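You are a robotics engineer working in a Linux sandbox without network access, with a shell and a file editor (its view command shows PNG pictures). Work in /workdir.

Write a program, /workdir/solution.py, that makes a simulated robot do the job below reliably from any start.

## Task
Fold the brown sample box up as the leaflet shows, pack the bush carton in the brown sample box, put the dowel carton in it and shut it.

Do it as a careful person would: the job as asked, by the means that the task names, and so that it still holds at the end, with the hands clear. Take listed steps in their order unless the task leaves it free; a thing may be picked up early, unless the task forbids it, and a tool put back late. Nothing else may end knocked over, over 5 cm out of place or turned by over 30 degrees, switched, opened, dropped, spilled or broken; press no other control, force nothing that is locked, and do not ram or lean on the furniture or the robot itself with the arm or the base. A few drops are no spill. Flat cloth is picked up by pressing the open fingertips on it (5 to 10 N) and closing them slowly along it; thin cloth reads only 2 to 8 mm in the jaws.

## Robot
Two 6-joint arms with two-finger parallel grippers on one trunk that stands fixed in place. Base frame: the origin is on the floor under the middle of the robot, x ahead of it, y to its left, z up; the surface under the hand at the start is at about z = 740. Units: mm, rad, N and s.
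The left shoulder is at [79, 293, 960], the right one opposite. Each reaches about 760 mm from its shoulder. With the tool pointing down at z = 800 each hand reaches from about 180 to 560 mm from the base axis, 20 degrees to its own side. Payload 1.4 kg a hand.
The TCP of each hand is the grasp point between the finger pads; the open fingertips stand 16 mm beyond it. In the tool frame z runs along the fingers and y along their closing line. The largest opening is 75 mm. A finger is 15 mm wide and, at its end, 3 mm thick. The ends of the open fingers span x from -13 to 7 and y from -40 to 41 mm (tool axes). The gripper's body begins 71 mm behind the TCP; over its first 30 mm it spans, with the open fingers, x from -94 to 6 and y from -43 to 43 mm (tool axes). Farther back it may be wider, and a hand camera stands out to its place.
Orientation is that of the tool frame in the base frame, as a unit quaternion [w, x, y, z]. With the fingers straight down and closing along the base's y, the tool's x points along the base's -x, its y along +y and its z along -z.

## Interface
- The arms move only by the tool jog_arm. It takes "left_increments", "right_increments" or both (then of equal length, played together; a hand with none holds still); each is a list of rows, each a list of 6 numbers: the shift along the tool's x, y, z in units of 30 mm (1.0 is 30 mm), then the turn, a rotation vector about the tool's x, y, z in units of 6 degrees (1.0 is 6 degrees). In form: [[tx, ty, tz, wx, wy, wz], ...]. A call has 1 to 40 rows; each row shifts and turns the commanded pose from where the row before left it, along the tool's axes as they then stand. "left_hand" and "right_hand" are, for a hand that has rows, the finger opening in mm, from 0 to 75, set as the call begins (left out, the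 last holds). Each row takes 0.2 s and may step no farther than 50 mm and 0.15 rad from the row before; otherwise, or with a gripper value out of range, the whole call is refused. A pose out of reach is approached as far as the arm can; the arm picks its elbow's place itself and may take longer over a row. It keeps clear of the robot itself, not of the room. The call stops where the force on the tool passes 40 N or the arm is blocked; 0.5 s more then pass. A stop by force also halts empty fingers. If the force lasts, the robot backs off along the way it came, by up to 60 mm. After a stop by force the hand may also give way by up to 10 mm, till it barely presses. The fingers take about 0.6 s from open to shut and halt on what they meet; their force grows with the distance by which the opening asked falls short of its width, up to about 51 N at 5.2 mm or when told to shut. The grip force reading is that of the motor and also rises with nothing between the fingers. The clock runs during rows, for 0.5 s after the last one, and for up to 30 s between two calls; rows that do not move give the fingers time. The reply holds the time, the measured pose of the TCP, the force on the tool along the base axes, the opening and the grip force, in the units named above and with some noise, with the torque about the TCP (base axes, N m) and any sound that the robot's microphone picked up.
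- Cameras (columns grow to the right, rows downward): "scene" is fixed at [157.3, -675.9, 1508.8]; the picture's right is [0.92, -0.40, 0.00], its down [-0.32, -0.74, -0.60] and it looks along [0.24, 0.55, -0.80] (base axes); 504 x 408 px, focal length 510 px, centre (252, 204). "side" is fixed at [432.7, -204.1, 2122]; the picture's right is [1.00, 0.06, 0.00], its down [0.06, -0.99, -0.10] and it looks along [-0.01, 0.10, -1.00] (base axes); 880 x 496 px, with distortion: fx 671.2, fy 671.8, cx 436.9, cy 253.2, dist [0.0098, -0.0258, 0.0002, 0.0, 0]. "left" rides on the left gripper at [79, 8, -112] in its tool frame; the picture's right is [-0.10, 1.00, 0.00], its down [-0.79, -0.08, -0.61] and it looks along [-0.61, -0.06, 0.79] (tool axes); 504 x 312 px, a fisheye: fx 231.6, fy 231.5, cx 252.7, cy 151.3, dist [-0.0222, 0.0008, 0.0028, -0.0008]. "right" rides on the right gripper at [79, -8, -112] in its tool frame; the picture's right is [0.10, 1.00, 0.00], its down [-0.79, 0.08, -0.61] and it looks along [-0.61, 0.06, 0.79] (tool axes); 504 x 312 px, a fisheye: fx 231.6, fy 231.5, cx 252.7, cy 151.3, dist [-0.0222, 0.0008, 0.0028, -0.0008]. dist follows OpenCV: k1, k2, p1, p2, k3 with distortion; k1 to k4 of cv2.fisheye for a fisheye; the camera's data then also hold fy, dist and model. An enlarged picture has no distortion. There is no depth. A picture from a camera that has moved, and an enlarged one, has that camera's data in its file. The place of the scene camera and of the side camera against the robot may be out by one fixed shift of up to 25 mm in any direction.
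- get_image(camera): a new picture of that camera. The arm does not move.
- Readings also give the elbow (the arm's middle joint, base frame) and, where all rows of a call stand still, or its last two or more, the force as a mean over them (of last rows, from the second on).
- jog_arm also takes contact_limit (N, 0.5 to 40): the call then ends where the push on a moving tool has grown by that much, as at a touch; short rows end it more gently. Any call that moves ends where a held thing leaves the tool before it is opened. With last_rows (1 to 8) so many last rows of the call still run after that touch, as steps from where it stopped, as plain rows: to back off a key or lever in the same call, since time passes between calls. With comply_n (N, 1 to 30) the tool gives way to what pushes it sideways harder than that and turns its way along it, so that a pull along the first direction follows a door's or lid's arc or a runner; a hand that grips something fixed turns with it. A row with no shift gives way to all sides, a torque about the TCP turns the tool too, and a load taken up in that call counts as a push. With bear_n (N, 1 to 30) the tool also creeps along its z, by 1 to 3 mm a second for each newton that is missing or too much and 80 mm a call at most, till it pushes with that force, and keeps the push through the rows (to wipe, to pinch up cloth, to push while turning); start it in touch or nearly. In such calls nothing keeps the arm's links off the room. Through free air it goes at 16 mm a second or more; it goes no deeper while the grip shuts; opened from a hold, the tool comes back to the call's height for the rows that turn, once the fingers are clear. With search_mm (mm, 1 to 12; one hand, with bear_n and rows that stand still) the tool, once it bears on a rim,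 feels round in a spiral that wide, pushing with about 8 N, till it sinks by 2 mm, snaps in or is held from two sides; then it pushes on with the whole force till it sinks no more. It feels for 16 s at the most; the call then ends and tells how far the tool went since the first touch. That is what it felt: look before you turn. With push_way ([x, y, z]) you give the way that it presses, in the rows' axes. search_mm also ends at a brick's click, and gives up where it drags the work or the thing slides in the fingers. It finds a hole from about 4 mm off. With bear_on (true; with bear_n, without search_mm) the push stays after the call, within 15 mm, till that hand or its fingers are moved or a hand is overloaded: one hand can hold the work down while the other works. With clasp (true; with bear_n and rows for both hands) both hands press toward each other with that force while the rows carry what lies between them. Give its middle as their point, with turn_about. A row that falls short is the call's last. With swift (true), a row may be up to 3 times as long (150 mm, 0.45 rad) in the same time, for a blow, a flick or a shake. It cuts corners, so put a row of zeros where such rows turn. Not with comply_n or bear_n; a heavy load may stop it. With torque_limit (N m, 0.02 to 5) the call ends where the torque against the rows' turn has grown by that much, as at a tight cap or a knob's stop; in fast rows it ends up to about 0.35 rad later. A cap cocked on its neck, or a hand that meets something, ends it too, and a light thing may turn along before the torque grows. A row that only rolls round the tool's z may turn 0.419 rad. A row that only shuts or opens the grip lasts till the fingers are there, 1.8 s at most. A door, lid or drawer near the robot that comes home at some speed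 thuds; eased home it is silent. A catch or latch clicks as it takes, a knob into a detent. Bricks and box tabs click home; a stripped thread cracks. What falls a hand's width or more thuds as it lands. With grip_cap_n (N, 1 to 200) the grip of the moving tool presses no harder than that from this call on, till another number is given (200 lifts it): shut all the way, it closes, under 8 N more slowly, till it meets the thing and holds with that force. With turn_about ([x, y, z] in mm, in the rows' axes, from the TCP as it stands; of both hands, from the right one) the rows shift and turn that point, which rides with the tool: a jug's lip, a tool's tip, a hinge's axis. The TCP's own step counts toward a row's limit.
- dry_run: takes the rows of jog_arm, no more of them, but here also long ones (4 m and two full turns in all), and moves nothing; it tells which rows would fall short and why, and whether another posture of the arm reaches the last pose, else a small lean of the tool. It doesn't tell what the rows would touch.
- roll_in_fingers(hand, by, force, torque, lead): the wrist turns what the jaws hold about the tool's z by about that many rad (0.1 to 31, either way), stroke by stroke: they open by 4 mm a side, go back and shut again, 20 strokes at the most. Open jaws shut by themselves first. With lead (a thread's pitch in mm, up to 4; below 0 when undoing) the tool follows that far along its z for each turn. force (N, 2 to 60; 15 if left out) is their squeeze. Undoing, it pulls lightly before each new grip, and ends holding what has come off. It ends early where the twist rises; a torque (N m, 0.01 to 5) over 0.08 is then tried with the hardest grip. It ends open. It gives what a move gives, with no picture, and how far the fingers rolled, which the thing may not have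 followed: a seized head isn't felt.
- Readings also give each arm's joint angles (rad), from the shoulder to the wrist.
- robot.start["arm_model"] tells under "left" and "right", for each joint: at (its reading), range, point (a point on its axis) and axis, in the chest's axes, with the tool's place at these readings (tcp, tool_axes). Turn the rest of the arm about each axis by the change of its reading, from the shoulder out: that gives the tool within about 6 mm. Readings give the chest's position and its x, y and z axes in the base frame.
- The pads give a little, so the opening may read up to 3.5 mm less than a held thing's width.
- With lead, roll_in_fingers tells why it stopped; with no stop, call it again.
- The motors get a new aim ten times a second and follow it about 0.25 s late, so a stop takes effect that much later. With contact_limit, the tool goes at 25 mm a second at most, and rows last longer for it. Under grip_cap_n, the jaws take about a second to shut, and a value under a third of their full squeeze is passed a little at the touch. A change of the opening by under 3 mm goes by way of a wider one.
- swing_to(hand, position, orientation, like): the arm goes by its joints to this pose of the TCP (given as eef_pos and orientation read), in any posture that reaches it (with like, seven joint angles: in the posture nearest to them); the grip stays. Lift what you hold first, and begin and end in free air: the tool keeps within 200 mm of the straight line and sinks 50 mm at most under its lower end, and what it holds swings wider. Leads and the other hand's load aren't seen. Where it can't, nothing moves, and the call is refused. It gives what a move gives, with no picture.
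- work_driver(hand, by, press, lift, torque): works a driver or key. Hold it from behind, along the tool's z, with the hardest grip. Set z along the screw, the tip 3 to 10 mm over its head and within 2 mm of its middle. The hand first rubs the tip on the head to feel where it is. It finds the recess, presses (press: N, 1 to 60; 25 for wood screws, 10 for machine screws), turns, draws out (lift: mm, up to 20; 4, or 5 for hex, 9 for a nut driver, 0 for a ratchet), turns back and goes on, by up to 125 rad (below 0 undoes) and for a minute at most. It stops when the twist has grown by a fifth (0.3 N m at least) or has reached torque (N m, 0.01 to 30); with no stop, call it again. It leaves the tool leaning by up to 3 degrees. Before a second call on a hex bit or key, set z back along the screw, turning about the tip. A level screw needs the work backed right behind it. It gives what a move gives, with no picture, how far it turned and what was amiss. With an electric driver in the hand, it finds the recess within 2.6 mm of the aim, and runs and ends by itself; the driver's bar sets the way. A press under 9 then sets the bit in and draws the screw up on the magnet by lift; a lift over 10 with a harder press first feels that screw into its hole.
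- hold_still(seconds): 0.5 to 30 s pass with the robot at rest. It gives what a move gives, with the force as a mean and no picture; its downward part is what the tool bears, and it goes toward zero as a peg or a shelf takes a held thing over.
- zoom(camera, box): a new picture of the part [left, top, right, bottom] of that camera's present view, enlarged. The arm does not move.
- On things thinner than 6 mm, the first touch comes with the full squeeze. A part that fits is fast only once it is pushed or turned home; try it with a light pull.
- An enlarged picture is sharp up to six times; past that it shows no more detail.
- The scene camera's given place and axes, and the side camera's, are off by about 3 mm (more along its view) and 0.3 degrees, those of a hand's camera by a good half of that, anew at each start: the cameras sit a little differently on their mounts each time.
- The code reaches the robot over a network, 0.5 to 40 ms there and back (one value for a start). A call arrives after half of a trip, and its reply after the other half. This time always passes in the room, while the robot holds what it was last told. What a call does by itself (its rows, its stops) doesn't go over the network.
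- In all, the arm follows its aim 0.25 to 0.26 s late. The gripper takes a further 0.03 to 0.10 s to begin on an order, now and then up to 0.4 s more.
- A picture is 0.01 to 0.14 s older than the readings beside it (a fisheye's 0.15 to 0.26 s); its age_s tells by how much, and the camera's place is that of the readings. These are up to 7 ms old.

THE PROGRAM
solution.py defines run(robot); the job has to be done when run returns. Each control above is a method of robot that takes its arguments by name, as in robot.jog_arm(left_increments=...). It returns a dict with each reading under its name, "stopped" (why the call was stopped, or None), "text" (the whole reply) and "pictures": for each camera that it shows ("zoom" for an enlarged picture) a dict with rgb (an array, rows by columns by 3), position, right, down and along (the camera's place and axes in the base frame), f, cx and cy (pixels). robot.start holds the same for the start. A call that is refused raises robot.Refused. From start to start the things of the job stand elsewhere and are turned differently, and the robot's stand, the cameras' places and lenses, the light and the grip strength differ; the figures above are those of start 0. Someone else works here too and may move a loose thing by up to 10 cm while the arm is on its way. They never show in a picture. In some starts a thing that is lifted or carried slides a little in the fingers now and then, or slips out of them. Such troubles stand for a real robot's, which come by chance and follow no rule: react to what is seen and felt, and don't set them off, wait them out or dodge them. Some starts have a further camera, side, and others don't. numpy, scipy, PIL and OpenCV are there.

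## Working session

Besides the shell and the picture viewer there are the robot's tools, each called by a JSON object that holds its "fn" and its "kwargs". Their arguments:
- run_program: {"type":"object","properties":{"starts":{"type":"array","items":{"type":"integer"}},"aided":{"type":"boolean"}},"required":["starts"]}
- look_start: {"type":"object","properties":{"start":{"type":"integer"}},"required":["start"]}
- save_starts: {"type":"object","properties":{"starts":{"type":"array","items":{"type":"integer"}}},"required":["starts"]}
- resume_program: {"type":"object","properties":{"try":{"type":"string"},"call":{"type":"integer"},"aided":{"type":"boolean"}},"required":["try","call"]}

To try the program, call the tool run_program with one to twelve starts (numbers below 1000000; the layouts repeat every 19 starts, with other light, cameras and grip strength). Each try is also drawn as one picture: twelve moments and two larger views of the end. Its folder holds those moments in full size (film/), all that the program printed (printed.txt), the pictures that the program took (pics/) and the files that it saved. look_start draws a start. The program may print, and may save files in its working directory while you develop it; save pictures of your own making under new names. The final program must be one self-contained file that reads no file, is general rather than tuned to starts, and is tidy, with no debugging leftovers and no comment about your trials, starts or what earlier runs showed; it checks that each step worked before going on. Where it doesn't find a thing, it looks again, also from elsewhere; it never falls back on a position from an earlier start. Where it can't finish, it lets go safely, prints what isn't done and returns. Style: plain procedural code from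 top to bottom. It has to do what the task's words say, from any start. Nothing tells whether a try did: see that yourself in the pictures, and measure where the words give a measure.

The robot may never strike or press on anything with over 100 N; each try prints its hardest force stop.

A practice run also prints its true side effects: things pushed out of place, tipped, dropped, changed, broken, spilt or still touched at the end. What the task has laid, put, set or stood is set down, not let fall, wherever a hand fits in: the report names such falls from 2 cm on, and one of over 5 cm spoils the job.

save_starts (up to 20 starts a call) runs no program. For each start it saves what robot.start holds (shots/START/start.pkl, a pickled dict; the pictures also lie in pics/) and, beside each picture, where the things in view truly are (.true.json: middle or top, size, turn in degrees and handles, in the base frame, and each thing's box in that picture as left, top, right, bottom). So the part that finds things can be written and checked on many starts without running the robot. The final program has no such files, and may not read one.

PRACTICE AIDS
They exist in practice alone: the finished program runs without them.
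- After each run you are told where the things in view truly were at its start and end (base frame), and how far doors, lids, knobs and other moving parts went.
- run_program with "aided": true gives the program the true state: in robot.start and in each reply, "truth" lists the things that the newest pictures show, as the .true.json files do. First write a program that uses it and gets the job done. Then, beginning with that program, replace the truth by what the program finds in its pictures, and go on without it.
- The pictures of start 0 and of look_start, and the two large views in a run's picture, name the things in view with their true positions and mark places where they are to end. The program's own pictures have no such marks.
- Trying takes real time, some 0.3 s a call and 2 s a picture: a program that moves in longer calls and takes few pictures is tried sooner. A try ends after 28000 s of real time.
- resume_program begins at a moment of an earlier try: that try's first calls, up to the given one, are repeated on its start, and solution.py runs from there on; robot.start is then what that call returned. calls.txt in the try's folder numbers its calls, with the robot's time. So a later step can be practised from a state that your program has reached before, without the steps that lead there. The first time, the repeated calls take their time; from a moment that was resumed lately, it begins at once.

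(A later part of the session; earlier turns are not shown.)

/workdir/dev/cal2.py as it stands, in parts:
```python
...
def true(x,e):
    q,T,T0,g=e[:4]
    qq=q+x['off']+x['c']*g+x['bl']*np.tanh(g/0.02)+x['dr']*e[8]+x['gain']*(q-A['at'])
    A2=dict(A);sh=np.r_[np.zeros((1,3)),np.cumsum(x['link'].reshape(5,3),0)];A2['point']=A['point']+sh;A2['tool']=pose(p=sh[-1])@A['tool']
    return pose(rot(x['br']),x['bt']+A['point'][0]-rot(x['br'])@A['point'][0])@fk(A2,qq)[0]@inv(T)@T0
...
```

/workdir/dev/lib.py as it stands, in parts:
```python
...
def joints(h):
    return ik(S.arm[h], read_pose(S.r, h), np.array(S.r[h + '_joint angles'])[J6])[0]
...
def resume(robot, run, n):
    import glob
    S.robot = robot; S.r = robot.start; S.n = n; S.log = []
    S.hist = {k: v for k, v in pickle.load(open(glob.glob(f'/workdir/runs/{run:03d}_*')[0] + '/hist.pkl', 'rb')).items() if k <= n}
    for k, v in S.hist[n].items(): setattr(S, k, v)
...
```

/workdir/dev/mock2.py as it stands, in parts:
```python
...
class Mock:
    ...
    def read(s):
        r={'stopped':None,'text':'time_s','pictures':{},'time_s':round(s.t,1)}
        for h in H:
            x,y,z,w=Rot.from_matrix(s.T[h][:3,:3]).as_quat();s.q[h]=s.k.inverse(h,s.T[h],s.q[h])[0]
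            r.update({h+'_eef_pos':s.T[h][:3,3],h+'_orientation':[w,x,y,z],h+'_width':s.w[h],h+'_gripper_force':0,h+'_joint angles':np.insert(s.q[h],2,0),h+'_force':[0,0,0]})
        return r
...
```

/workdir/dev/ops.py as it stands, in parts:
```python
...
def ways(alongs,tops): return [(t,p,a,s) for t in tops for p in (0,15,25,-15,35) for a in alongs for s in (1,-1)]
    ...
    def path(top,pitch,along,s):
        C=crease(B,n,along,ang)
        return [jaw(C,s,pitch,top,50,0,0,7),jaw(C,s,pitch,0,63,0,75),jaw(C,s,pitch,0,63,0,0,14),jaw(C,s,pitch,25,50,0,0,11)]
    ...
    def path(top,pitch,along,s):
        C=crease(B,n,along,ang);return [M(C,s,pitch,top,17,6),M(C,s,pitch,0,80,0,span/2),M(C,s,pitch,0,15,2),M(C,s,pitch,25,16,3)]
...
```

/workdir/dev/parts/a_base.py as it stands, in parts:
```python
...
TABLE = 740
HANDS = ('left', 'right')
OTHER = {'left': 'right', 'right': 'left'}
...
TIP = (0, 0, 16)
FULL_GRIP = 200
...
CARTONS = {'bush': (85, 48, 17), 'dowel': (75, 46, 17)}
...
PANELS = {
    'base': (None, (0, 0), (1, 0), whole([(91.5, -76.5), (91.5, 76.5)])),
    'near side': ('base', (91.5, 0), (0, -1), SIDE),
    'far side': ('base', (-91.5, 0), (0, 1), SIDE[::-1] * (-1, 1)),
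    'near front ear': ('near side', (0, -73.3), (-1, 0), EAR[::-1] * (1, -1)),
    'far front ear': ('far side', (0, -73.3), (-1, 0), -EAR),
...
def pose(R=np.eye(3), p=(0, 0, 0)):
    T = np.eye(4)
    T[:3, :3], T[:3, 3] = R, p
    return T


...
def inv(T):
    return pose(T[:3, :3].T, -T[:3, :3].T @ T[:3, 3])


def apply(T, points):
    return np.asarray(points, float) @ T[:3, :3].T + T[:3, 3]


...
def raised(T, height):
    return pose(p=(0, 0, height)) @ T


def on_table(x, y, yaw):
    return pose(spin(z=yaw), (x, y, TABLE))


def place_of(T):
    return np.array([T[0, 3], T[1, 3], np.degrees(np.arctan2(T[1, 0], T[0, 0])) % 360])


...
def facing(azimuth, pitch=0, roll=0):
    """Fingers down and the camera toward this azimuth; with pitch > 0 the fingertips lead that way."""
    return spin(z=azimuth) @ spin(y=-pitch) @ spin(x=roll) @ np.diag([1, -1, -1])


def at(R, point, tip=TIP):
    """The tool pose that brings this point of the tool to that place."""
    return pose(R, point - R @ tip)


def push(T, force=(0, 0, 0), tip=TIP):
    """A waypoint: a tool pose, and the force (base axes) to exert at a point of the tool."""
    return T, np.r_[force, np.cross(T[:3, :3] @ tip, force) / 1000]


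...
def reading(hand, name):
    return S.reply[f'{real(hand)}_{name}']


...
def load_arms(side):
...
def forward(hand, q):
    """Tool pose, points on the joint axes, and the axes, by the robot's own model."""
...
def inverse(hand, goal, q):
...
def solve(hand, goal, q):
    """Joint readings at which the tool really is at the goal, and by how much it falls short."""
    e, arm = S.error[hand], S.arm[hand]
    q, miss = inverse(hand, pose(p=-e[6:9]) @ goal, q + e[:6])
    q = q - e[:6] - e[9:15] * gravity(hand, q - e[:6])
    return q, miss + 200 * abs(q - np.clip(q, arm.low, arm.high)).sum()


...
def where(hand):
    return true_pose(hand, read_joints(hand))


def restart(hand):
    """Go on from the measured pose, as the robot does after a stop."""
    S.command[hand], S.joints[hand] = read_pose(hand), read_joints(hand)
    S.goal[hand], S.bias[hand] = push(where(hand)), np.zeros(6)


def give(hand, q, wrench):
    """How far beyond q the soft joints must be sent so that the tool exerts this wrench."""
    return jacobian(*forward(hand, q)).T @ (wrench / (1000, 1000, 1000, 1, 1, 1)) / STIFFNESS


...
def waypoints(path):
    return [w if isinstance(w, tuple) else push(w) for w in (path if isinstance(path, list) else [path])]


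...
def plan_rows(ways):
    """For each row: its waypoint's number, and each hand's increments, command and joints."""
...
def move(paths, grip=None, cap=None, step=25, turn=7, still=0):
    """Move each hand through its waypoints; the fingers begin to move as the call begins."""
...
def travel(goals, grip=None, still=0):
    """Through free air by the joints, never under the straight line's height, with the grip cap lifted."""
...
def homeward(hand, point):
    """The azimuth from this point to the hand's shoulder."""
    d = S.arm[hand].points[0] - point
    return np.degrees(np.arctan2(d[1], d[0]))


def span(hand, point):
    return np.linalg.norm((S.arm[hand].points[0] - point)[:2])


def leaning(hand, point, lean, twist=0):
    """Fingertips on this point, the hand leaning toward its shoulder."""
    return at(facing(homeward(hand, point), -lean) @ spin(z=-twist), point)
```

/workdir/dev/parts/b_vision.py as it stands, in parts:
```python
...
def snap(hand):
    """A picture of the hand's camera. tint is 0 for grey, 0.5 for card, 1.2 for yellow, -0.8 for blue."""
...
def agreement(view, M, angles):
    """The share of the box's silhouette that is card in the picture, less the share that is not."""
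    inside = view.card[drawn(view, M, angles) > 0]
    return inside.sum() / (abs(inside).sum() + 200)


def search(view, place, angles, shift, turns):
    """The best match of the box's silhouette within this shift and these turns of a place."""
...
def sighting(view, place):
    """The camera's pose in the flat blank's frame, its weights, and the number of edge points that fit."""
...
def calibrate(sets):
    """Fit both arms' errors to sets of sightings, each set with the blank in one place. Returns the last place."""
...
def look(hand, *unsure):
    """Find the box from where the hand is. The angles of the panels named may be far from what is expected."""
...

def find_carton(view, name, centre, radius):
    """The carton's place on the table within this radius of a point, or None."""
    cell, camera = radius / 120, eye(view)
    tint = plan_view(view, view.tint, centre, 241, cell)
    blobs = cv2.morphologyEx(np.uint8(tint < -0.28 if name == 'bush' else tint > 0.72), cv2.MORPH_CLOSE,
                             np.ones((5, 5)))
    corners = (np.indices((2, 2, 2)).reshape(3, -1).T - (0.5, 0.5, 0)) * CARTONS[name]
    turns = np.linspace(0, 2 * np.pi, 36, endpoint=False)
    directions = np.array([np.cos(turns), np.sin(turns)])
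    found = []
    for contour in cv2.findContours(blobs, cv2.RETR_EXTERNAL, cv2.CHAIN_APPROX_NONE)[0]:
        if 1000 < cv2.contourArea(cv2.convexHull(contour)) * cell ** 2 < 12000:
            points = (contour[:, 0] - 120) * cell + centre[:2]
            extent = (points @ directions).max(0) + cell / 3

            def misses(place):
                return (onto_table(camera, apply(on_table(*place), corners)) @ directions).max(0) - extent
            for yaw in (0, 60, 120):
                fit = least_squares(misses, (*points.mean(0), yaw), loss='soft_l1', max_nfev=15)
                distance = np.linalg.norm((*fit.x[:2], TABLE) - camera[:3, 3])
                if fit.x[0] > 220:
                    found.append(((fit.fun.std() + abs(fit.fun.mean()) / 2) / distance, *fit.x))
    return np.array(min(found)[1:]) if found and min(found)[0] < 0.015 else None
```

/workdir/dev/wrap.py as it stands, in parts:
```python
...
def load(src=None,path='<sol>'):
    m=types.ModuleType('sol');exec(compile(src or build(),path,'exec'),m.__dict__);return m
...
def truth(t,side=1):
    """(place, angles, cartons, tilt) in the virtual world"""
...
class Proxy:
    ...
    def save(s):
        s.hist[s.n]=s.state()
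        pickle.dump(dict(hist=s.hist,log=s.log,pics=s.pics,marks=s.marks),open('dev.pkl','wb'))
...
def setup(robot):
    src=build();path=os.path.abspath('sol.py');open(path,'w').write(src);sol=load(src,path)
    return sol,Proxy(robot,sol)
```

```bash
cd /workdir/dev; python3 - <<'E'
s=open('parts/b_vision.py').read()
s=s.replace('''def find_carton(view, name, centre, radius):
    """The carton's place on the table within this radius of a point, or None."""''','''def find_carton(view, name, centre, radius, misfit):
    """The carton's place on the table within this radius of a point, or None. misfit is an angle of view."""''')
s=s.replace("min(found)[0] < 0.015 else None","min(found)[0] < misfit else None")
s=s.replace("if 1000 < cv2.contourArea","if 800 < cv2.contourArea")
open('parts/b_vision.py','w').write(s)
s=open('parts/a_base.py').read()
s+='''

def spheres(hand, q):
    """Centres and radii of spheres round the gripper's body, its camera and the arm."""
    T, points, _ = forward(hand, q)
    body = [(x, y, -86, 16) for x in (-79, -56, -32, -9) for y in (-28, 0, 28)]
    body += [(-45, 0, z, 32) for z in (-125, -145, -165)] + [(84, 0, -118, 22)]
    body = np.array(body + [(x, 0, -123, 10) for x in range(0, 70, 15)], float)
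    links = np.r_[np.linspace(points[4], points[3], 4), np.linspace(points[3], points[2], 9)]
    return np.r_[apply(T, body[:, :3]), links], np.r_[body[:, 3], [42] * 4, [34] * 9]


def margin(hand, path, alone=False):
    """About how many mm there are to spare on these waypoints: to joint limits, robot, table and other hand."""
    arm, q, spare = S.arm[hand], S.joints[hand], []
    others, their_radii = spheres(OTHER[hand], S.joints[OTHER[hand]])
    for T, wrench in waypoints(path):
        q, miss = solve(hand, T, solve(hand, T, q)[0])
        if miss > 1:
            return -100 - miss
        sent = q + give(hand, q, wrench)
        centres, radii = spheres(hand, sent)
        beside_trunk = abs(centres[:, 2] - 830) < 40 + radii
        spare += [200 * min(*(np.minimum(q, sent) - arm.low), *(arm.high - np.maximum(q, sent))) - 10,
                  np.min((centres[:, 0] - radii)[beside_trunk], initial=999) - 190]
        centres, radii = spheres(hand, q)
        spare.append((centres[:, 2] - radii).min() - TABLE + 5)
        if not alone:
            spare.append((np.linalg.norm(centres[:, None] - others, axis=2) - radii[:, None] - their_radii).min() - 28)
    return min(spare)


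def choose(hand, path, options, enough=8, alone=False):
    """The first of the options whose path(*option) has enough margin, else the best; and that margin."""
    tried = []
    for option in options:
        tried.append((margin(hand, path(*option), alone), option))
        if tried[-1][0] >= enough:
            break
    return max(tried, key=lambda t: t[0])[::-1]
'''
open('parts/a_base.py','w').write(s)
E
cat > parts/c_setup.py <<'E'
# ---------------------------------------------------------------- getting ready

# Views of the whole table, the left hand's mirrored for the right: x, y, z, turn, pitch, roll.
SURVEY = ((290, 200, 990, 0, 0, 0), (290, 200, 990, 0, -30, 0), (350, 170, 900, 45, -10, 20))
SURVEY_MORE = ((330, 330, 990, 0, -15, -10), (300, 150, 980, -30, 15, 0), (380, 200, 960, 25, -20, 0))
# Views of the blank at its first station, for both hands alike: x, z, turn, pitch, roll.
CLOSE_VIEWS = ((300, 880, 0, -5, 0), (310, 830, 50, -15, 0), (350, 815, 45, 10, -22), (370, 810, 0, -35, 0),
               (350, 815, -50, 10, 22), (310, 830, -45, -15, -10))
# Places of the box (x, y, yaw) that keep the work within reach and clear of the robot and the leaflet.
FAR_SIDE_STATION = (335, -35, 180)
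NEAR_SIDE_STATION = (392, -25, 175)
FRONT_STATION = (362, -25, 177)
NEAR_WING_STATION = (392, -25, 178)
LID_STATION = (375, -20, 177)
PARKING_Y = 250


def rest(*hands):
    """Out of the other hand's way."""
    travel({hand: pose(facing(180), (280, 330 if hand == 'left' else -380, 930)) for hand in hands})


def retreat():
    """Let go of whatever is held and draw both hands back from the work."""
    for hand in HANDS:
        restart(hand)
        T = S.goal[hand][0]
        back = T @ pose(p=(0, 0, -50))
        try:
            if T[2, 3] < TABLE + 150:
                move({hand: T}, {hand: max(reading(hand, 'width'), 60)}, FULL_GRIP, still=2)
                move({hand: [back, raised(back, 60)]})
        except RuntimeError as trouble:
            print(f'could not draw back: {trouble}')


def attempt(action, *arguments):
    """Do something; if the robot stops or cannot reach, draw back and return False."""
    try:
        return action(*arguments) is not False
    except RuntimeError as trouble:
        print(f'{action.__name__}: {trouble}')
        retreat()
        return False


def survey(x, y, z, turn, pitch, roll):
    travel({hand: pose(facing(180 - s * turn, pitch, s * roll), (x, s * y, z)) for hand, s in zip(HANDS, (1, -1))},
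           {hand: 75 for hand in HANDS}, still=1)
    return [snap(hand) for hand in HANDS]


def sightings(views, place):
    found = [(view, *sighting(view, search(view, place, {}, 70, (0, -6, 6)))) for view in views]
    return [(view, camera, weights) for view, camera, weights, count in found
            if count > 70 and agreement(view, inv(camera), {}) > 0.8]


def find_blank():
    """Find the flat blank, choose the hands' parts, and calibrate the arms on it for a first time."""
    for view_pose in SURVEY + SURVEY_MORE:
        found = []
        for view in survey(*view_pose):
            for yaw in (0, 180):
                place = search(view, np.array([400, 0, yaw]), {}, 450, range(-90, 90, 5))
                found.append((sighting(view, place)[2], *place))
        count, x, y, yaw = max(found)
        if count > 150:
            break
    else:
        return False
    if np.cos(np.radians(yaw)) > 0:
        load_arms(-1)
        y, yaw = -y, 180 - yaw
    place = np.array([x, y, yaw % 360])
    views = [view for view_pose in SURVEY for view in survey(*view_pose)]
    S.sets = [(place, sightings(views, place))]
    S.place = calibrate(S.sets)
    S.cartons = {name: seen_from_afar(views, name) for name in CARTONS}
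    return True


def seen_from_afar(views, name):
    for misfit in (0.015, 0.05):
        for view in views:
            place = find_carton(view, name, np.array([450, 100 * S.side]), 420, misfit)
            if place is not None:
                return place
    return None


def seek_carton(name):
    """Look for a carton all over the table."""
    for view_pose in SURVEY + SURVEY_MORE:
        S.cartons[name] = seen_from_afar(survey(*view_pose), name)
        if S.cartons[name] is not None:
            return
    raise RuntimeError(f'the {name} carton is not to be seen')


def over_carton(place, way, height):
    azimuth, pitch = way
    return on_table(*place) @ at(facing(azimuth, pitch), (0, 0, height))


def way_to_carry(hand, places, pitches):
    """How to hold a carton so that the hand reaches all of these places, and the margin."""
    return choose(hand, lambda *way: [over_carton(place, way, z) for place in places for z in (3, 75)],
                  [(azimuth, pitch) for pitch in pitches for azimuth in (0, 180)], 3, alone=True)


def way_to_press(hand, points, force):
    """The lean and twist with which the fingertips can press on all of these points, and the margin."""
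    return choose(hand, lambda *way: [w for p in points for w in (push(leaning(hand, p, *way), (0, 0, -force)),
                                                                 raised(leaning(hand, p, *way), 60))],
                  [(lean, twist) for lean in (15, 0, 30, -15, 40, 50, 60) for twist in (0, 75, -75)], alone=True)


def see_carton(hand, name, hover):
    """Look at the carton from this pose; if it is not there, look all over. True if it lay where expected."""
    travel({hand: hover}, {hand: 75}, still=1)
    expected = S.cartons[name]
    place = find_carton(snap(hand), name, expected, 170, 0.015)
    if place is None:
        seek_carton(name)
        return False
    place[2] += 180 * round((expected[2] - place[2]) / 180)
    S.cartons[name] = place
    return np.linalg.norm((place - expected)[:2]) < 25 and abs((place - expected)[2]) < 20


def slide(goals, ways, force, steps):
    """Press closed fingertips on things and slide them; goals(t) gives each hand's point for t from 0 to 1."""
    def tips(t):
        return {hand: leaning(hand, point, *ways[hand]) for hand, point in goals(t).items()}
    down = np.array([0, 0, -force])
    travel({hand: raised(T, 55) for hand, T in tips(0).items()}, {hand: 0 for hand in ways})
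    move({hand: [raised(T, 6), push(T, down)] for hand, T in tips(0).items()}, step=12)
    landing = {hand: apply(where(hand), TIP) - point for hand, point in goals(0).items()}
    for times in (np.arange(1, steps + 1) / steps, (1, 1), (1, 1)):
        left = {hand: (point + landing[hand] - apply(where(hand), TIP)) * (1, 1, 0) for hand, point in goals(1).items()}
        if max(map(np.linalg.norm, left.values())) < 4:
            break
        move({hand: [push(tips(t)[hand], down + 0.4 * force * d / max(np.linalg.norm(d), 6)) for t in times]
              for hand, d in left.items()}, step=50)
    move({hand: [push(T, down / 3), raised(T, 15), raised(T, 70)] for hand, T in tips(1).items()})


def draw_nearer(hand, name):
    """Slide a carton toward the hand's shoulder with the fingertips."""
    shoulder = S.arm[hand].points[0][:2]

    def goals(t):
        p = S.cartons[name][:2]
        return {hand: np.r_[p + t * (shoulder - p) * max(0.05, 1 - 420 / np.linalg.norm(shoulder - p)), TABLE + 16]}
    way, spare = way_to_press(hand, [goals(t)[hand] for t in (0, 1)], 5)
    if spare < -5:
        raise RuntimeError(f'the {name} carton is out of reach')
    if see_carton(hand, name, raised(leaning(hand, goals(0)[hand], *way), 60)):
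        slide(goals, {hand: way}, 5, int(np.linalg.norm(goals(1)[hand] - goals(0)[hand]) / 14) + 2)
        S.cartons[name] = np.r_[goals(1)[hand][:2], S.cartons[name][2]]


def holding(hand, name):
    return abs(reading(hand, 'width') - CARTONS[name][1] + 1) < 4


def pick(hand, name, way):
    """Take the carton up from where it lies. False if it had moved or is not in the fingers."""
    if not see_carton(hand, name, over_carton(S.cartons[name], way, 75)):
        return False
    place, width = S.cartons[name], CARTONS[name][1]
    move({hand: [over_carton(place, way, 30), push(over_carton(place, way, 2), (0, 0, -2))]}, step=18)
    floor = min(apply(where(hand), TIP)[2] - TABLE, 6)
    move({hand: over_carton(place, way, floor + 3)}, {hand: width - 9}, step=2, still=3)
    if holding(hand, name):
        move({hand: over_carton(place, way, 30)}, step=12)
    if holding(hand, name):
        return True
    move({hand: over_carton(place, way, 75)}, {hand: 75})
    return False


def set_down(hand, name, place, way, floor=0):
    """Lower the held carton until it bears on what is under it, and let go."""
    low = over_carton(place, way, floor + 4)
    move({hand: [raised(low, 10), push(low, (0, 0, -2))]}, step=12)
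    move({hand: raised(low, 1)}, {hand: CARTONS[name][1] + 18}, still=1)
    move({hand: raised(low, 85)})
    S.cartons[name] = np.array(place, float)


def parked(place):
    """Clear of the blank at all of its stations, and in the left hand's easy reach."""
    half = 43 * abs(np.sin(np.radians(place[2]))) + 24 * abs(np.cos(np.radians(place[2])))
    return place[1] - half > max(PARKING_Y, blank_top()) - 32 and place[0] > 280 and span('left', (*place[:2], 0)) < 450


def blank_top():
    """A carton at this y or beyond is clear of the blank as it now lies."""
    corners = np.concatenate([outline for *_, outline in PANELS.values()])
    return apply(on_table(*S.place), np.c_[corners, np.zeros(len(corners))])[:, 1].max() + 55


def move_carton(name):
    """One step toward the parking place. A carton on the right is first put where the left hand gets at it."""
    place, other = S.cartons[name], S.cartons['dowel' if name == 'bush' else 'bush']
    hand = 'left' if place[1] > -60 else 'right'
    slots = [(x, max(PARKING_Y, blank_top()), 0) for x in range(310, 490, 10)] if hand == 'left' else [(285, -15, 90)]
    slot = max(slots, key=lambda slot: min(np.linalg.norm(slot[:2] - other[:2]), 110))
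    options = [(way_to_carry(hand, (place, goal), (0, -12, 12)), goal) for goal in (slot, np.add(slot, (0, 0, 180)))]
    (way, spare), slot = max(options, key=lambda option: (min(option[0][1], 3), -abs(option[0][0][1])))
    if spare < 0:
        draw_nearer(hand, name)
    elif pick(hand, name, way):
        travel({hand: over_carton(slot, way, 45)})
        if holding(hand, name):
            set_down(hand, name, slot, way)
        else:
            seek_carton(name)
    if hand == 'right':
        rest(hand)


def park_cartons():
    """Bring both cartons out of the blank's way, to where the left hand can pack them later."""
    for _ in range(14):
        for name in CARTONS:
            if S.cartons[name] is None and not attempt(seek_carton, name):
                return False
        waiting = [name for name, place in S.cartons.items() if not parked(place)]
        if not waiting:
            return True
        attempt(move_carton, min(waiting, key=lambda name: S.cartons[name][0]))
    return False


def drag(station):
    """Slide the blank to a station with both hands; where the left cannot get at it, the right brings it nearer."""
    start, goal = on_table(*S.place), on_table(*station)

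    def best(hand, spots, end):
        options = [(*way_to_press(hand, [apply(box, spot) for box in (start, end)], 8), spot) for spot in spots]
        return max(options, key=lambda option: (min(option[1], 3), -max(abs(option[0][0]), 30)))
    flat = not any(S.angles.values())
    plans = {'left': best('left', [(0, -115, 2), (0, -165, 2), (-55, -115, 2)] if flat else [(0, 0, 2)], goal),
             'right': best('right', [(0, 180, 2), (-55, 180, 2), (0, 240, 2)], goal)}
    for hand, (way, spare, _) in plans.items():
        if flat and (spare < 0 or way[0] > 40):
            goal = on_table(station[0] + 20, station[1] - (80 if hand == 'left' else -10), S.place[2])
            plans = {OTHER[hand]: best(OTHER[hand], [(0, 50, 2), (0, 0, 2), (0, 100, 2)], goal)}
            rest(hand)
            break

    def goals(t):
        box = on_table(*S.place + t * (place_of(goal) - S.place))
        return {hand: apply(box, spot) for hand, (_, _, spot) in plans.items()}
    longest = max(np.linalg.norm(goals(1)[hand] - goals(0)[hand]) for hand in plans)
    slide(goals, {hand: plan[0] for hand, plan in plans.items()}, 8, int(longest / 13) + 2)
    S.place = place_of(goal)


def overlook(*unsure):
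    """Find the box from high above, with one hand or the other."""
    for hand, y, pitch in (('right', -70, -5), ('left', 120, -5), ('right', -200, -20), ('left', 30, -20)):
        rest(OTHER[hand])
        p = (np.clip(S.place[0] - 50, 270, 380), y, 950)
        travel({hand: pose(facing(homeward(hand, p), pitch), p)}, {hand: 75}, still=1)
        if look(hand, *unsure):
            return
    raise RuntimeError('the box is not to be seen')


def near_station(station, shift=12, turn=3):
    return np.linalg.norm((S.place - station)[:2]) < shift and abs(S.place[2] - station[2]) < turn


def bring_to(station, shift=12, turn=3):
    for _ in range(5):
        if near_station(station, shift, turn):
            return True
        attempt(drag, station)
        attempt(overlook)
    return near_station(station, shift, turn)


def lay_out_blank():
    """Slide the blank in front of the robot, and calibrate the arms on it from close by."""
    if not (attempt(overlook) and bring_to(FAR_SIDE_STATION, 25, 6)):
        return False
    views = []
    for x, z, turn, pitch, roll in CLOSE_VIEWS:
        places = {'left': (x, 100, z), 'right': (x, -215, z)}
        travel({hand: pose(facing(homeward(hand, p) + turn, pitch, roll), p) for hand, p in places.items()},
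               {hand: 75 for hand in HANDS}, still=1)
        views += [snap(hand) for hand in HANDS]
    found = sightings(views, S.place)
    if min(sum(view.hand == hand for view, *_ in found) for hand in HANDS) < 3:
        return False
    S.place = calibrate(S.sets + [(S.place, found)])
    return bring_to(FAR_SIDE_STATION)
E
cat > parts/z_run.py <<'E'
# ---------------------------------------------------------------- the job

def begin(robot):
    S.robot, S.reply, S.start = robot, robot.start, {key: robot.start[key] for key in ('arm_model', 'chest position')}
    S.grey, S.angles = {}, dict.fromkeys(PANELS, 0)
    load_arms(1)
E
cat >> wrap.py <<'E'
def instrument(m,P):
    """print what the program believes beside the truth"""
    S=m.S;look=m.look;choose=m.choose
    def short(n): return ''.join(w[0] for w in n.split()[:-1])+n.split()[-1][:4]
    def tr(): return truth(P.truth,S.side)
    def lk(h,*u):
        t=time.time();ok=look(h,*u);p,a,c,tilt=tr()
        d='' if p is None else ' d'+str(((S.place-p+180)%360-180).round(1))
        print(f'{P.n} t{P.t:.0f} look {h[0]}',ok if not ok else '',S.place.round().astype(int),d,' '.join(f"{short(n)} {S.angles[n]:.0f}/{a.get(n,float('nan')):.0f}" for n in m.PANELS if n in u or (n in a and abs(a[n]-S.angles[n])>4)),f'tilt{tilt}'*(tilt>1))
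        return ok
    m.look=lk
    sc=m.see_carton
    def see(h,name,hover):
        ok=sc(h,name,hover);c=tr()[2].get(name);p=S.cartons[name]
        print(f'{P.n} t{P.t:.0f} carton',name,h[0],ok,p.round().astype(int),'' if c is None else ((p-c[:3]+90)%180-90).round(1));return ok
    m.see_carton=see
    def ch(h,path,options,*a,**k):
        r=choose(h,path,options,*a,**k);who=traceback.extract_stack()[-2].name
        if not who.startswith('way_to') and (r[1]<5 or P.verbose): print('  choose',who,h[0],r[0],round(r[1]))
        return r
    m.choose=ch;P.verbose=False
def job(robot,steps,resume=None,extra=None):
    """steps: names of step functions (or (name,args)); resume: (run, step name or call number)"""
    m,P=setup(robot);S=m.S;t0=time.time();instrument(m,P);m.P=P
    try:
        if resume:
            d=data(resume[0],robot) ;n=d['marks'].get(resume[1],resume[1]);vars(S).update(copy.deepcopy(d['hist'][n] if n not in d.get('at',{}) else d['at'][n]))
            S.robot=P;S.reply=robot.start;P.n=n;P.hist={k:v for k,v in d['hist'].items() if k<=n};P.marks={k:v for k,v in d['marks'].items() if v<=n}
        else: m.begin(P)
        if extra: extra(m,P)
        for name in steps:
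            P.marks[name]=P.n
            ok=name(m,P) if callable(name) else m.attempt(getattr(m,name))
            if callable(name): del P.marks[name]
            p,a,c,_=truth(P.truth,S.side)
            print(f"== {getattr(name,'__name__',name)} {ok} call {P.n} t{P.t:.0f}",'' if p is None else p.round().astype(int))
            if ok is False: break
        print('wall',round(time.time()-t0))
    finally: P.save()
def data(run,robot=None):
    fs=glob.glob(f'/workdir/runs/{run:03d}_*') if isinstance(run,int) else glob.glob(f'/workdir/runs/{run}')
    if len(fs)>1: fs=[f for f in fs if f.split('_')[-1]==os.getcwd().split('_')[-1]]
    return pickle.load(open(fs[0]+'/dev.pkl','rb'))
E
cat > ../solution.py <<'E'
import sys; sys.path.insert(0,'/workdir/dev')
import wrap
def run(robot): wrap.job(robot,['find_blank','park_cartons','lay_out_blank'])
E
cat > mock3.py <<'E'
"""kinematic mock with faked vision: python3 mock3.py START step,step [place] [angles]"""
import sys,os,json,glob,numpy as np,traceback
sys.path.insert(0,'/workdir/dev')
import wrap,mock2
i=int(sys.argv[1]);steps=sys.argv[2].split(',');os.chdir('/tmp')
R=mock2.Mock(i);m,P=wrap.setup(R);S=m.S;wrap.instrument(m,P);P.verbose=True;m.begin(P)
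p=np.load('/workdir/dev/true_poses.npy')[i];side=-1 if abs(p[2])<1 else 1;m.load_arms(side)
S.place=np.array([p[0],side*p[1],(np.degrees(p[2]) if side>0 else 180-np.degrees(p[2]))%360]);S.sets=[];S.cartons={}
for f in glob.glob(f'/workdir/shots/{i}/pics/*.true.json'):
    d=json.load(open(f))
    S.cartons.update({k:v[:3] for k,v in wrap.truth(d if isinstance(d,list) else d['things'],side)[2].items()})
if len(sys.argv)>3: S.place=np.array(eval(sys.argv[3]),float);S.cartons={'bush':np.array([310,250,0.]),'dowel':np.array([420,250,0.])}
if len(sys.argv)>4: S.angles.update(eval(sys.argv[4]))
m.look=lambda h,*u:True
m.find_carton=lambda v,name,*a:S.cartons[name].copy()
m.holding=lambda *a:True
m.sightings=lambda V,p:[(v,0,0) for v in V]
m.calibrate=lambda s:S.place
play=m.play
def pl(ways,o):
    rows=m.plan_rows(ways);w=(999,)
    for k,row in rows:
        q={h:row[h][2] if h in row else S.joints[h] for h in m.HANDS};(a,ra),(b,rb)=(m.spheres(h,q[h]) for h in m.HANDS)
        w=min(w,((np.linalg.norm(a[:,None]-b,axis=2)-ra[:,None]-rb).min()-25,'other'))
        for h in row:
            c,r=m.spheres(h,m.inverse(h,row[h][1],q[h])[0]);c0,_=m.spheres(h,q[h])
            w=min(w,(np.min((c[:,0]-r)[abs(c[:,2]-830)<40+r],initial=999)-185,'body',h),((c0[:,2]-r).min()-742,'table',h),(200*min(*(q[h]-S.arm[h].low),*(S.arm[h].high-q[h]))-5,'joint',h))
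    if w[0]<0: print('  TIGHT',P.n+1,round(w[0]),w[1:],[f.name for f in traceback.extract_stack() if f.filename.endswith('sol.py')][-4:-1])
    return play(ways,o)
m.play=pl
for n in os.environ.get('TRACE','').split(','):
    if n:
        def mk(f):
            def g(*a,**k):
                print('  ',f.__name__,[x.round() if isinstance(x,np.ndarray) and x.size<5 else x for x in a if not callable(x) and np.size(x)<5]);return f(*a,**k)
            g.__name__=f.__name__;return g
        setattr(m,n,mk(getattr(m,n)))
m.rest(*m.HANDS)
for s in steps: print(i,s,m.attempt(getattr(m,s)),'t',round(R.t),'calls',P.n,S.place.round())
E
for i in 0 1 2 5 7 15; do TRACE=slide,set_down python3 mock3.py $i park_cartons,lay_out_blank 2>&1 | grep -v " carton " | cut -c1-200; done
```

```text
   set_down ['left', 'bush', (470, 250, 0), (180, 0)]
0 park_cartons True t 13 calls 10 [ 389. -144.  185.]
   slide [{'left': (15, 0), 'right': (15, 75)}, 8, 11]
0 lay_out_blank True t 52 calls 38 [335. -35. 180.]
   set_down ['left', 'dowel', array([310, 250, 180]), (0, 0)]
   slide [{'left': (30, 0)}, 5, 13]
   set_down ['left', 'bush', (420, 250, 0), (180, 0)]
1 park_cartons True t 41 calls 27 [ 443. -338.  164.]
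   slide [{'left': (30, -75), 'right': (15, 75)}, 8, 28]
1 lay_out_blank True t 88 calls 55 [335. -35. 180.]
   set_down ['left', 'dowel', (310, 250, 0), (180, 0)]
   slide [{'left': (15, 75)}, 5, 11]
   set_down ['left', 'bush', array([420, 250, 180]), (0, 0)]
2 park_cartons True t 40 calls 27 [ 294. -165.  203.]
   slide [{'left': (15, 0), 'right': (15, 75)}, 8, 13]
2 lay_out_blank True t 80 calls 55 [335. -35. 180.]
   set_down ['left', 'dowel', (310, 250, 0), (180, 0)]
   slide [{'left': (30, 0)}, 5, 13]
   set_down ['left', 'bush', (420, 250, 0), (180, 0)]
5 park_cartons True t 39 calls 27 [ 363. -188.  159.]
   slide [{'left': (15, 0), 'right': (15, -75)}, 8, 15]
5 lay_out_blank True t 82 calls 55 [335. -35. 180.]
   set_down ['left', 'dowel', array([310, 250, 180]), (0, 0)]
   slide [{'left': (40, 75)}, 5, 20]
   set_down ['left', 'bush', array([420, 250, 180]), (0, 0)]
7 park_cartons True t 39 calls 27 [ 374. -312.  193.]
   slide [{'left': (15, 75), 'right': (15, 75)}, 8, 23]
7 lay_out_blank True t 82 calls 55 [335. -35. 180.]
   set_down ['right', 'bush', (285, -15, 90), (180, 0)]
   set_down ['left', 'bush', array([310., 443., 180.]), (0, 0)]
   slide [{'right': (15, 75)}, 5, 12]
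   set_down ['right', 'dowel', (285, -15, 90), (180, 0)]
   set_down ['left', 'dowel', array([420., 443., 180.]), (0, 0)]
15 park_cartons True t 82 calls 48 [425. 182. 192.]
   slide [{'left': (15, 0), 'right': (15, 75)}, 8, 21]
15 lay_out_blank True t 122 calls 76 [335. -35. 180.]
```

```bash
cd /workdir; cut -c1-190 runs/045_start0/printed.txt; cut -c1-150 runs/046_start0/printed.txt; cut -c1-150 runs/039_start0/printed.txt | head -24; cut -c1-150 runs/050_start0/printed.txt
```

```text
182 swept[-37.  75.] F9 G38 [395.1 -18.2] 172.8 side+:80 side-:81 fear+:88 fear-:88 bear+:81 bear-:82 front:85 top:10 inner:67 w 0.0 0.0
  CLEAR 183 34 ('finger', 'finger', 0) 4
183 open[-47.  70.] F2 G0 [395.1 -18.2] 172.8 side+:80 side-:80 fear+:89 fear-:89 bear+:81 bear-:82 front:88 top:12 inner:71 w 71.8 0.0
184 down[-48.  50.] F3 G0 [395.1 -18.2] 172.8 side+:80 side-:80 fear+:89 fear-:89 bear+:81 bear-:82 front:88 top:12 inner:93 w 71.8 0.0
185 gather[-47.  48.] F5 G0 [395.1 -18.2] 172.8 side+:81 side-:80 fear+:91 fear-:90 bear+:81 bear-:82 front:90 top:10 inner:96 w 49.7 0.0
186 down[-45.  42.] F9 G0 [395.1 -18.2] 172.8 side+:81 side-:81 fear+:91 fear-:91 bear+:81 bear-:82 front:91 top:11 inner:102 w 49.7 0.0
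187 shut[-26.  41.] F12 G50 [395.1 -18.2] 172.8 side+:83 side-:82 fear+:90 fear-:90 bear+:81 bear-:82 front:90 top:11 inner:114 w 26.9 0.0
188 34[-33.  34.] F10 G2 [395.1 -18.2] 172.8 side+:84 side-:84 fear+:90 fear-:90 bear+:81 bear-:82 front:90 top:14 inner:115 w 34.1 0.0
189 shut[-20.  33.] F13 G44 [394.9 -18.2] 172.9 side+:85 side-:85 fear+:90 fear-:90 bear+:81 bear-:82 front:90 top:26 inner:118 w 21.6 0.0
190 30[-28.  22.] F8 G7 [395.1 -18.2] 172.8 side+:86 side-:86 fear+:90 fear-:90 bear+:81 bear-:82 front:90 top:24 inner:122 w 29.9 0.0
191 shut[-7. 21.] F3 G50 [394.9 -18.2] 172.9 side+:87 side-:87 fear+:90 fear-:90 bear+:81 bear-:82 front:91 top:55 inner:124 w 8.3 0.0
192 loose[-7. 21.] F10 G41 [395.1 -18.2] 172.8 side+:88 side-:88 fear+:90 fear-:90 bear+:81 bear-:82 front:91 top:53 inner:125 w 8.7 0.0
193 6[-10.  19.] F10 G6 [395.3 -18.1] 172.7 side+:88 side-:88 fear+:90 fear-:90 bear+:81 bear-:82 front:90 top:54 inner:120 w 11.8 0.0
194 12[-10.  17.] F15 G4 [395.3 -18.1] 172.7 side+:88 side-:88 fear+:90 fear-:90 bear+:81 bear-:82 front:90 top:55 inner:120 w 11.4 0.0
195 17[-9. 17.] F20 G2 [395.3 -18.1] 172.7 side+:88 side-:88 fear+:90 fear-:90 bear+:81 bear-:82 front:90 top:57 inner:119 w 11.3 0.0
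196 wait[-9. 17.] F20 G3 [395.2 -17.9] 172.9 side+:88 side-:88 fear+:90 fear-:90 bear+:81 bear-:82 front:90 top:60 inner:116 w 11.4 0.0
197 loose[-12.  20.] F4 G0 [395.2 -17.9] 172.9 side+:88 side-:88 fear+:90 fear-:90 bear+:81 bear-:82 front:90 top:64 inner:107 w 16.2 0.0
198 open[-45.  16.] F2 G0 [395.2 -17.9] 172.9 side+:86 side-:86 fear+:89 fear-:89 bear+:81 bear-:82 front:86 top:43 inner:90 w 60.3 0.0
199 up [395.2 -18.2] 172.9 side+:83 side-:83 fear+:82 fear-:82 bear+:81 bear-:82 front:51 top:35 inner:72 w 60.3 0.0
202 end {'top': 34.9, 'fear+': 81.9, 'inner': 72.4, 'front': 51.2, 'fear-': 81.7, 'side+': 83.2, 'side-': 82.9, 'bear+': 81.0} [395.0, -18.0, 741.0, 173.0, 0] l: e[ 0.1 -2.2 -1. ] F[0.3 0.2 
192 loose [-7. 22.] F4 G15 w8.8 [87.6, 90.5, 57.8, 121.2]
193 10 [-8. 21.] F11 G15 w8.7 [87.8, 90.5, 59.5, 120.0]
194 20 [-8. 19.] F21 G15 w8.8 [87.9, 90.4, 60.4, 119.2]
195 wait [-8. 19.] F21 G15 w8.8 [88.0, 90.4, 60.7, 118.9]
196 roll4 [-8. 18.] F21 G17 w9.1 [88.1, 90.4, 65.2, 114.6]
197 roll-3 [-8. 18.] F22 G18 w9.4 [88.1, 90.2, 65.2, 114.6]
198 roll6 [-9. 17.] F23 G22 w10.1 [88.5, 90.5, 74.1, 106.1]
199 roll-3 [-8. 17.] F21 G18 w9.6 [88.5, 89.8, 74.1, 106.1]
200 roll0 [-9. 17.] F21 G18 w9.4 [88.6, 90.0, 76.3, 104.0]
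   [201] ['heard: click, click']
201 loose [-10.  17.] F1 G0 w16.2 [89.0, 89.6, 81.8, 97.4]
202 open [-23.  16.] F2 G0 w40.2 [89.0, 89.6, 81.2, 97.9]
choose left ((82, 'joint3'), (-1, 0))
held 47.3 44.3
choose left ((28, 'joint3'), (55, 15, 0, 1))
139 grip [ 3.3 -0.3] 51.5 6.4 th 0.4
141 lifted [3.4 2.9] 49.3 8.8 th 14.8
142 lifted [1.2 3.8] 46.3 0.1 th 16.6
145 let go [398.3 -21. ] 172.5 side+:83 side-:83 bear+:81 bear-:82 inner:16 w 70.3 19.8
148 grip [ 3.9 -0.3] 50.6 1.8 th 16.5
   [149] ['stops so far: 1, the hardest at 40 N', 'stopped in row 2 (left hand): the force on the tool passed its limit at 40 N (the readings are from
STOP 149 stopped in row 2 (left hand): the force on the tool passed its limit at 40 N (the readings are from after the stop); the commanded pose is no
149 grip [5.6 3.5] 46.5 0.1 th 17.0
   [150] ['stops so far: 1, the hardest at 40 N']
150 grip [6.4 1. ] 44.3 2.8 th 17.5
   [151] ['stops so far: 1, the hardest at 40 N']
151 grip [6.5 0.9] 43.9 15.4 th 17.5
   [152] ['stops so far: 1, the hardest at 40 N']
   [153] ['stops so far: 1, the hardest at 40 N']
153 lifted [4.3 4.3] 43.9 14.5 th 37.8
   [154] ['stops so far: 1, the hardest at 40 N']
154 lifted [1.6 7.5] 43.2 10.6 th 67.0
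   [156] ['stops so far: 1, the hardest at 40 N']
   [157] ['stops so far: 1, the hardest at 40 N']
157 let go [399.2 -20.4] 171.6 side+:83 side-:83 bear+:81 bear-:82 inner:37 w 69.9 19.8
   [158] ['stops so far: 1, the hardest at 40 N']
choose right ((64, 'body'), (30, 0, 0, -1))
332 anchor in [-50.8   1.6] out [22.9 12.9] roll 8.8 w 74.5 G 0.1 F 11 th 74.0
333 roll in [-52.5   2.4] out [11.6 39.6] roll 30.1 w 74.1 G 0.0 F 13 th 81.0
334 close in [-47.7   2.5] out [ 7.4 35.9] roll 31.2 w 64.5 G 0.1 F 13 th 88.4
335 close in [-45.6   2.7] out [ 1.  31.9] roll 32.1 w 54.9 G 0.0 F 11 th 99.6
336 close in [-43.5   2.7] out [-6.1 26.2] roll 32.2 w 44.2 G 0.1 F 12 th 110.4
337 close in [-42.6   2.5] out [-13.3  21.1] roll 32.3 w 34.7 G 0.0 F 11 th 121.4
338 close in [-40.9   2.7] out [-20.4  15.9] roll 32.8 w 24.4 G 0.1 F 13 th 141.1
339 open in [-62.2   4.2] out [-18.9  17.6] roll 17.3 w 45.4 G 0.0 F 2 th 99.5
340 flat in [-63.4   2. ] out [-18.2   1.9] roll -0.1 w 45.2 G 0.0 F 8 th 84.5
341 wait in [-63.4   2. ] out [-18.2   1.8] roll -0.3 w 45.2 G 0.1 F 7 th 84.4
342 let go [410.    1.6] 170.3 side+:89 side-:89 fear+:90? fear-:90? bear+:80 bear-:81 front:90 top:81 inner:98? wing+:88 wing-:89 flap:82 w 40.2 45.4
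343 later [410.    1.6] 170.3 side+:89 side-:89 fear+:90? fear-:90? bear+:80 bear-:81 front:90 top:81 inner:98? wing+:88 wing-:89 flap:82 w 40.2 45.4
```

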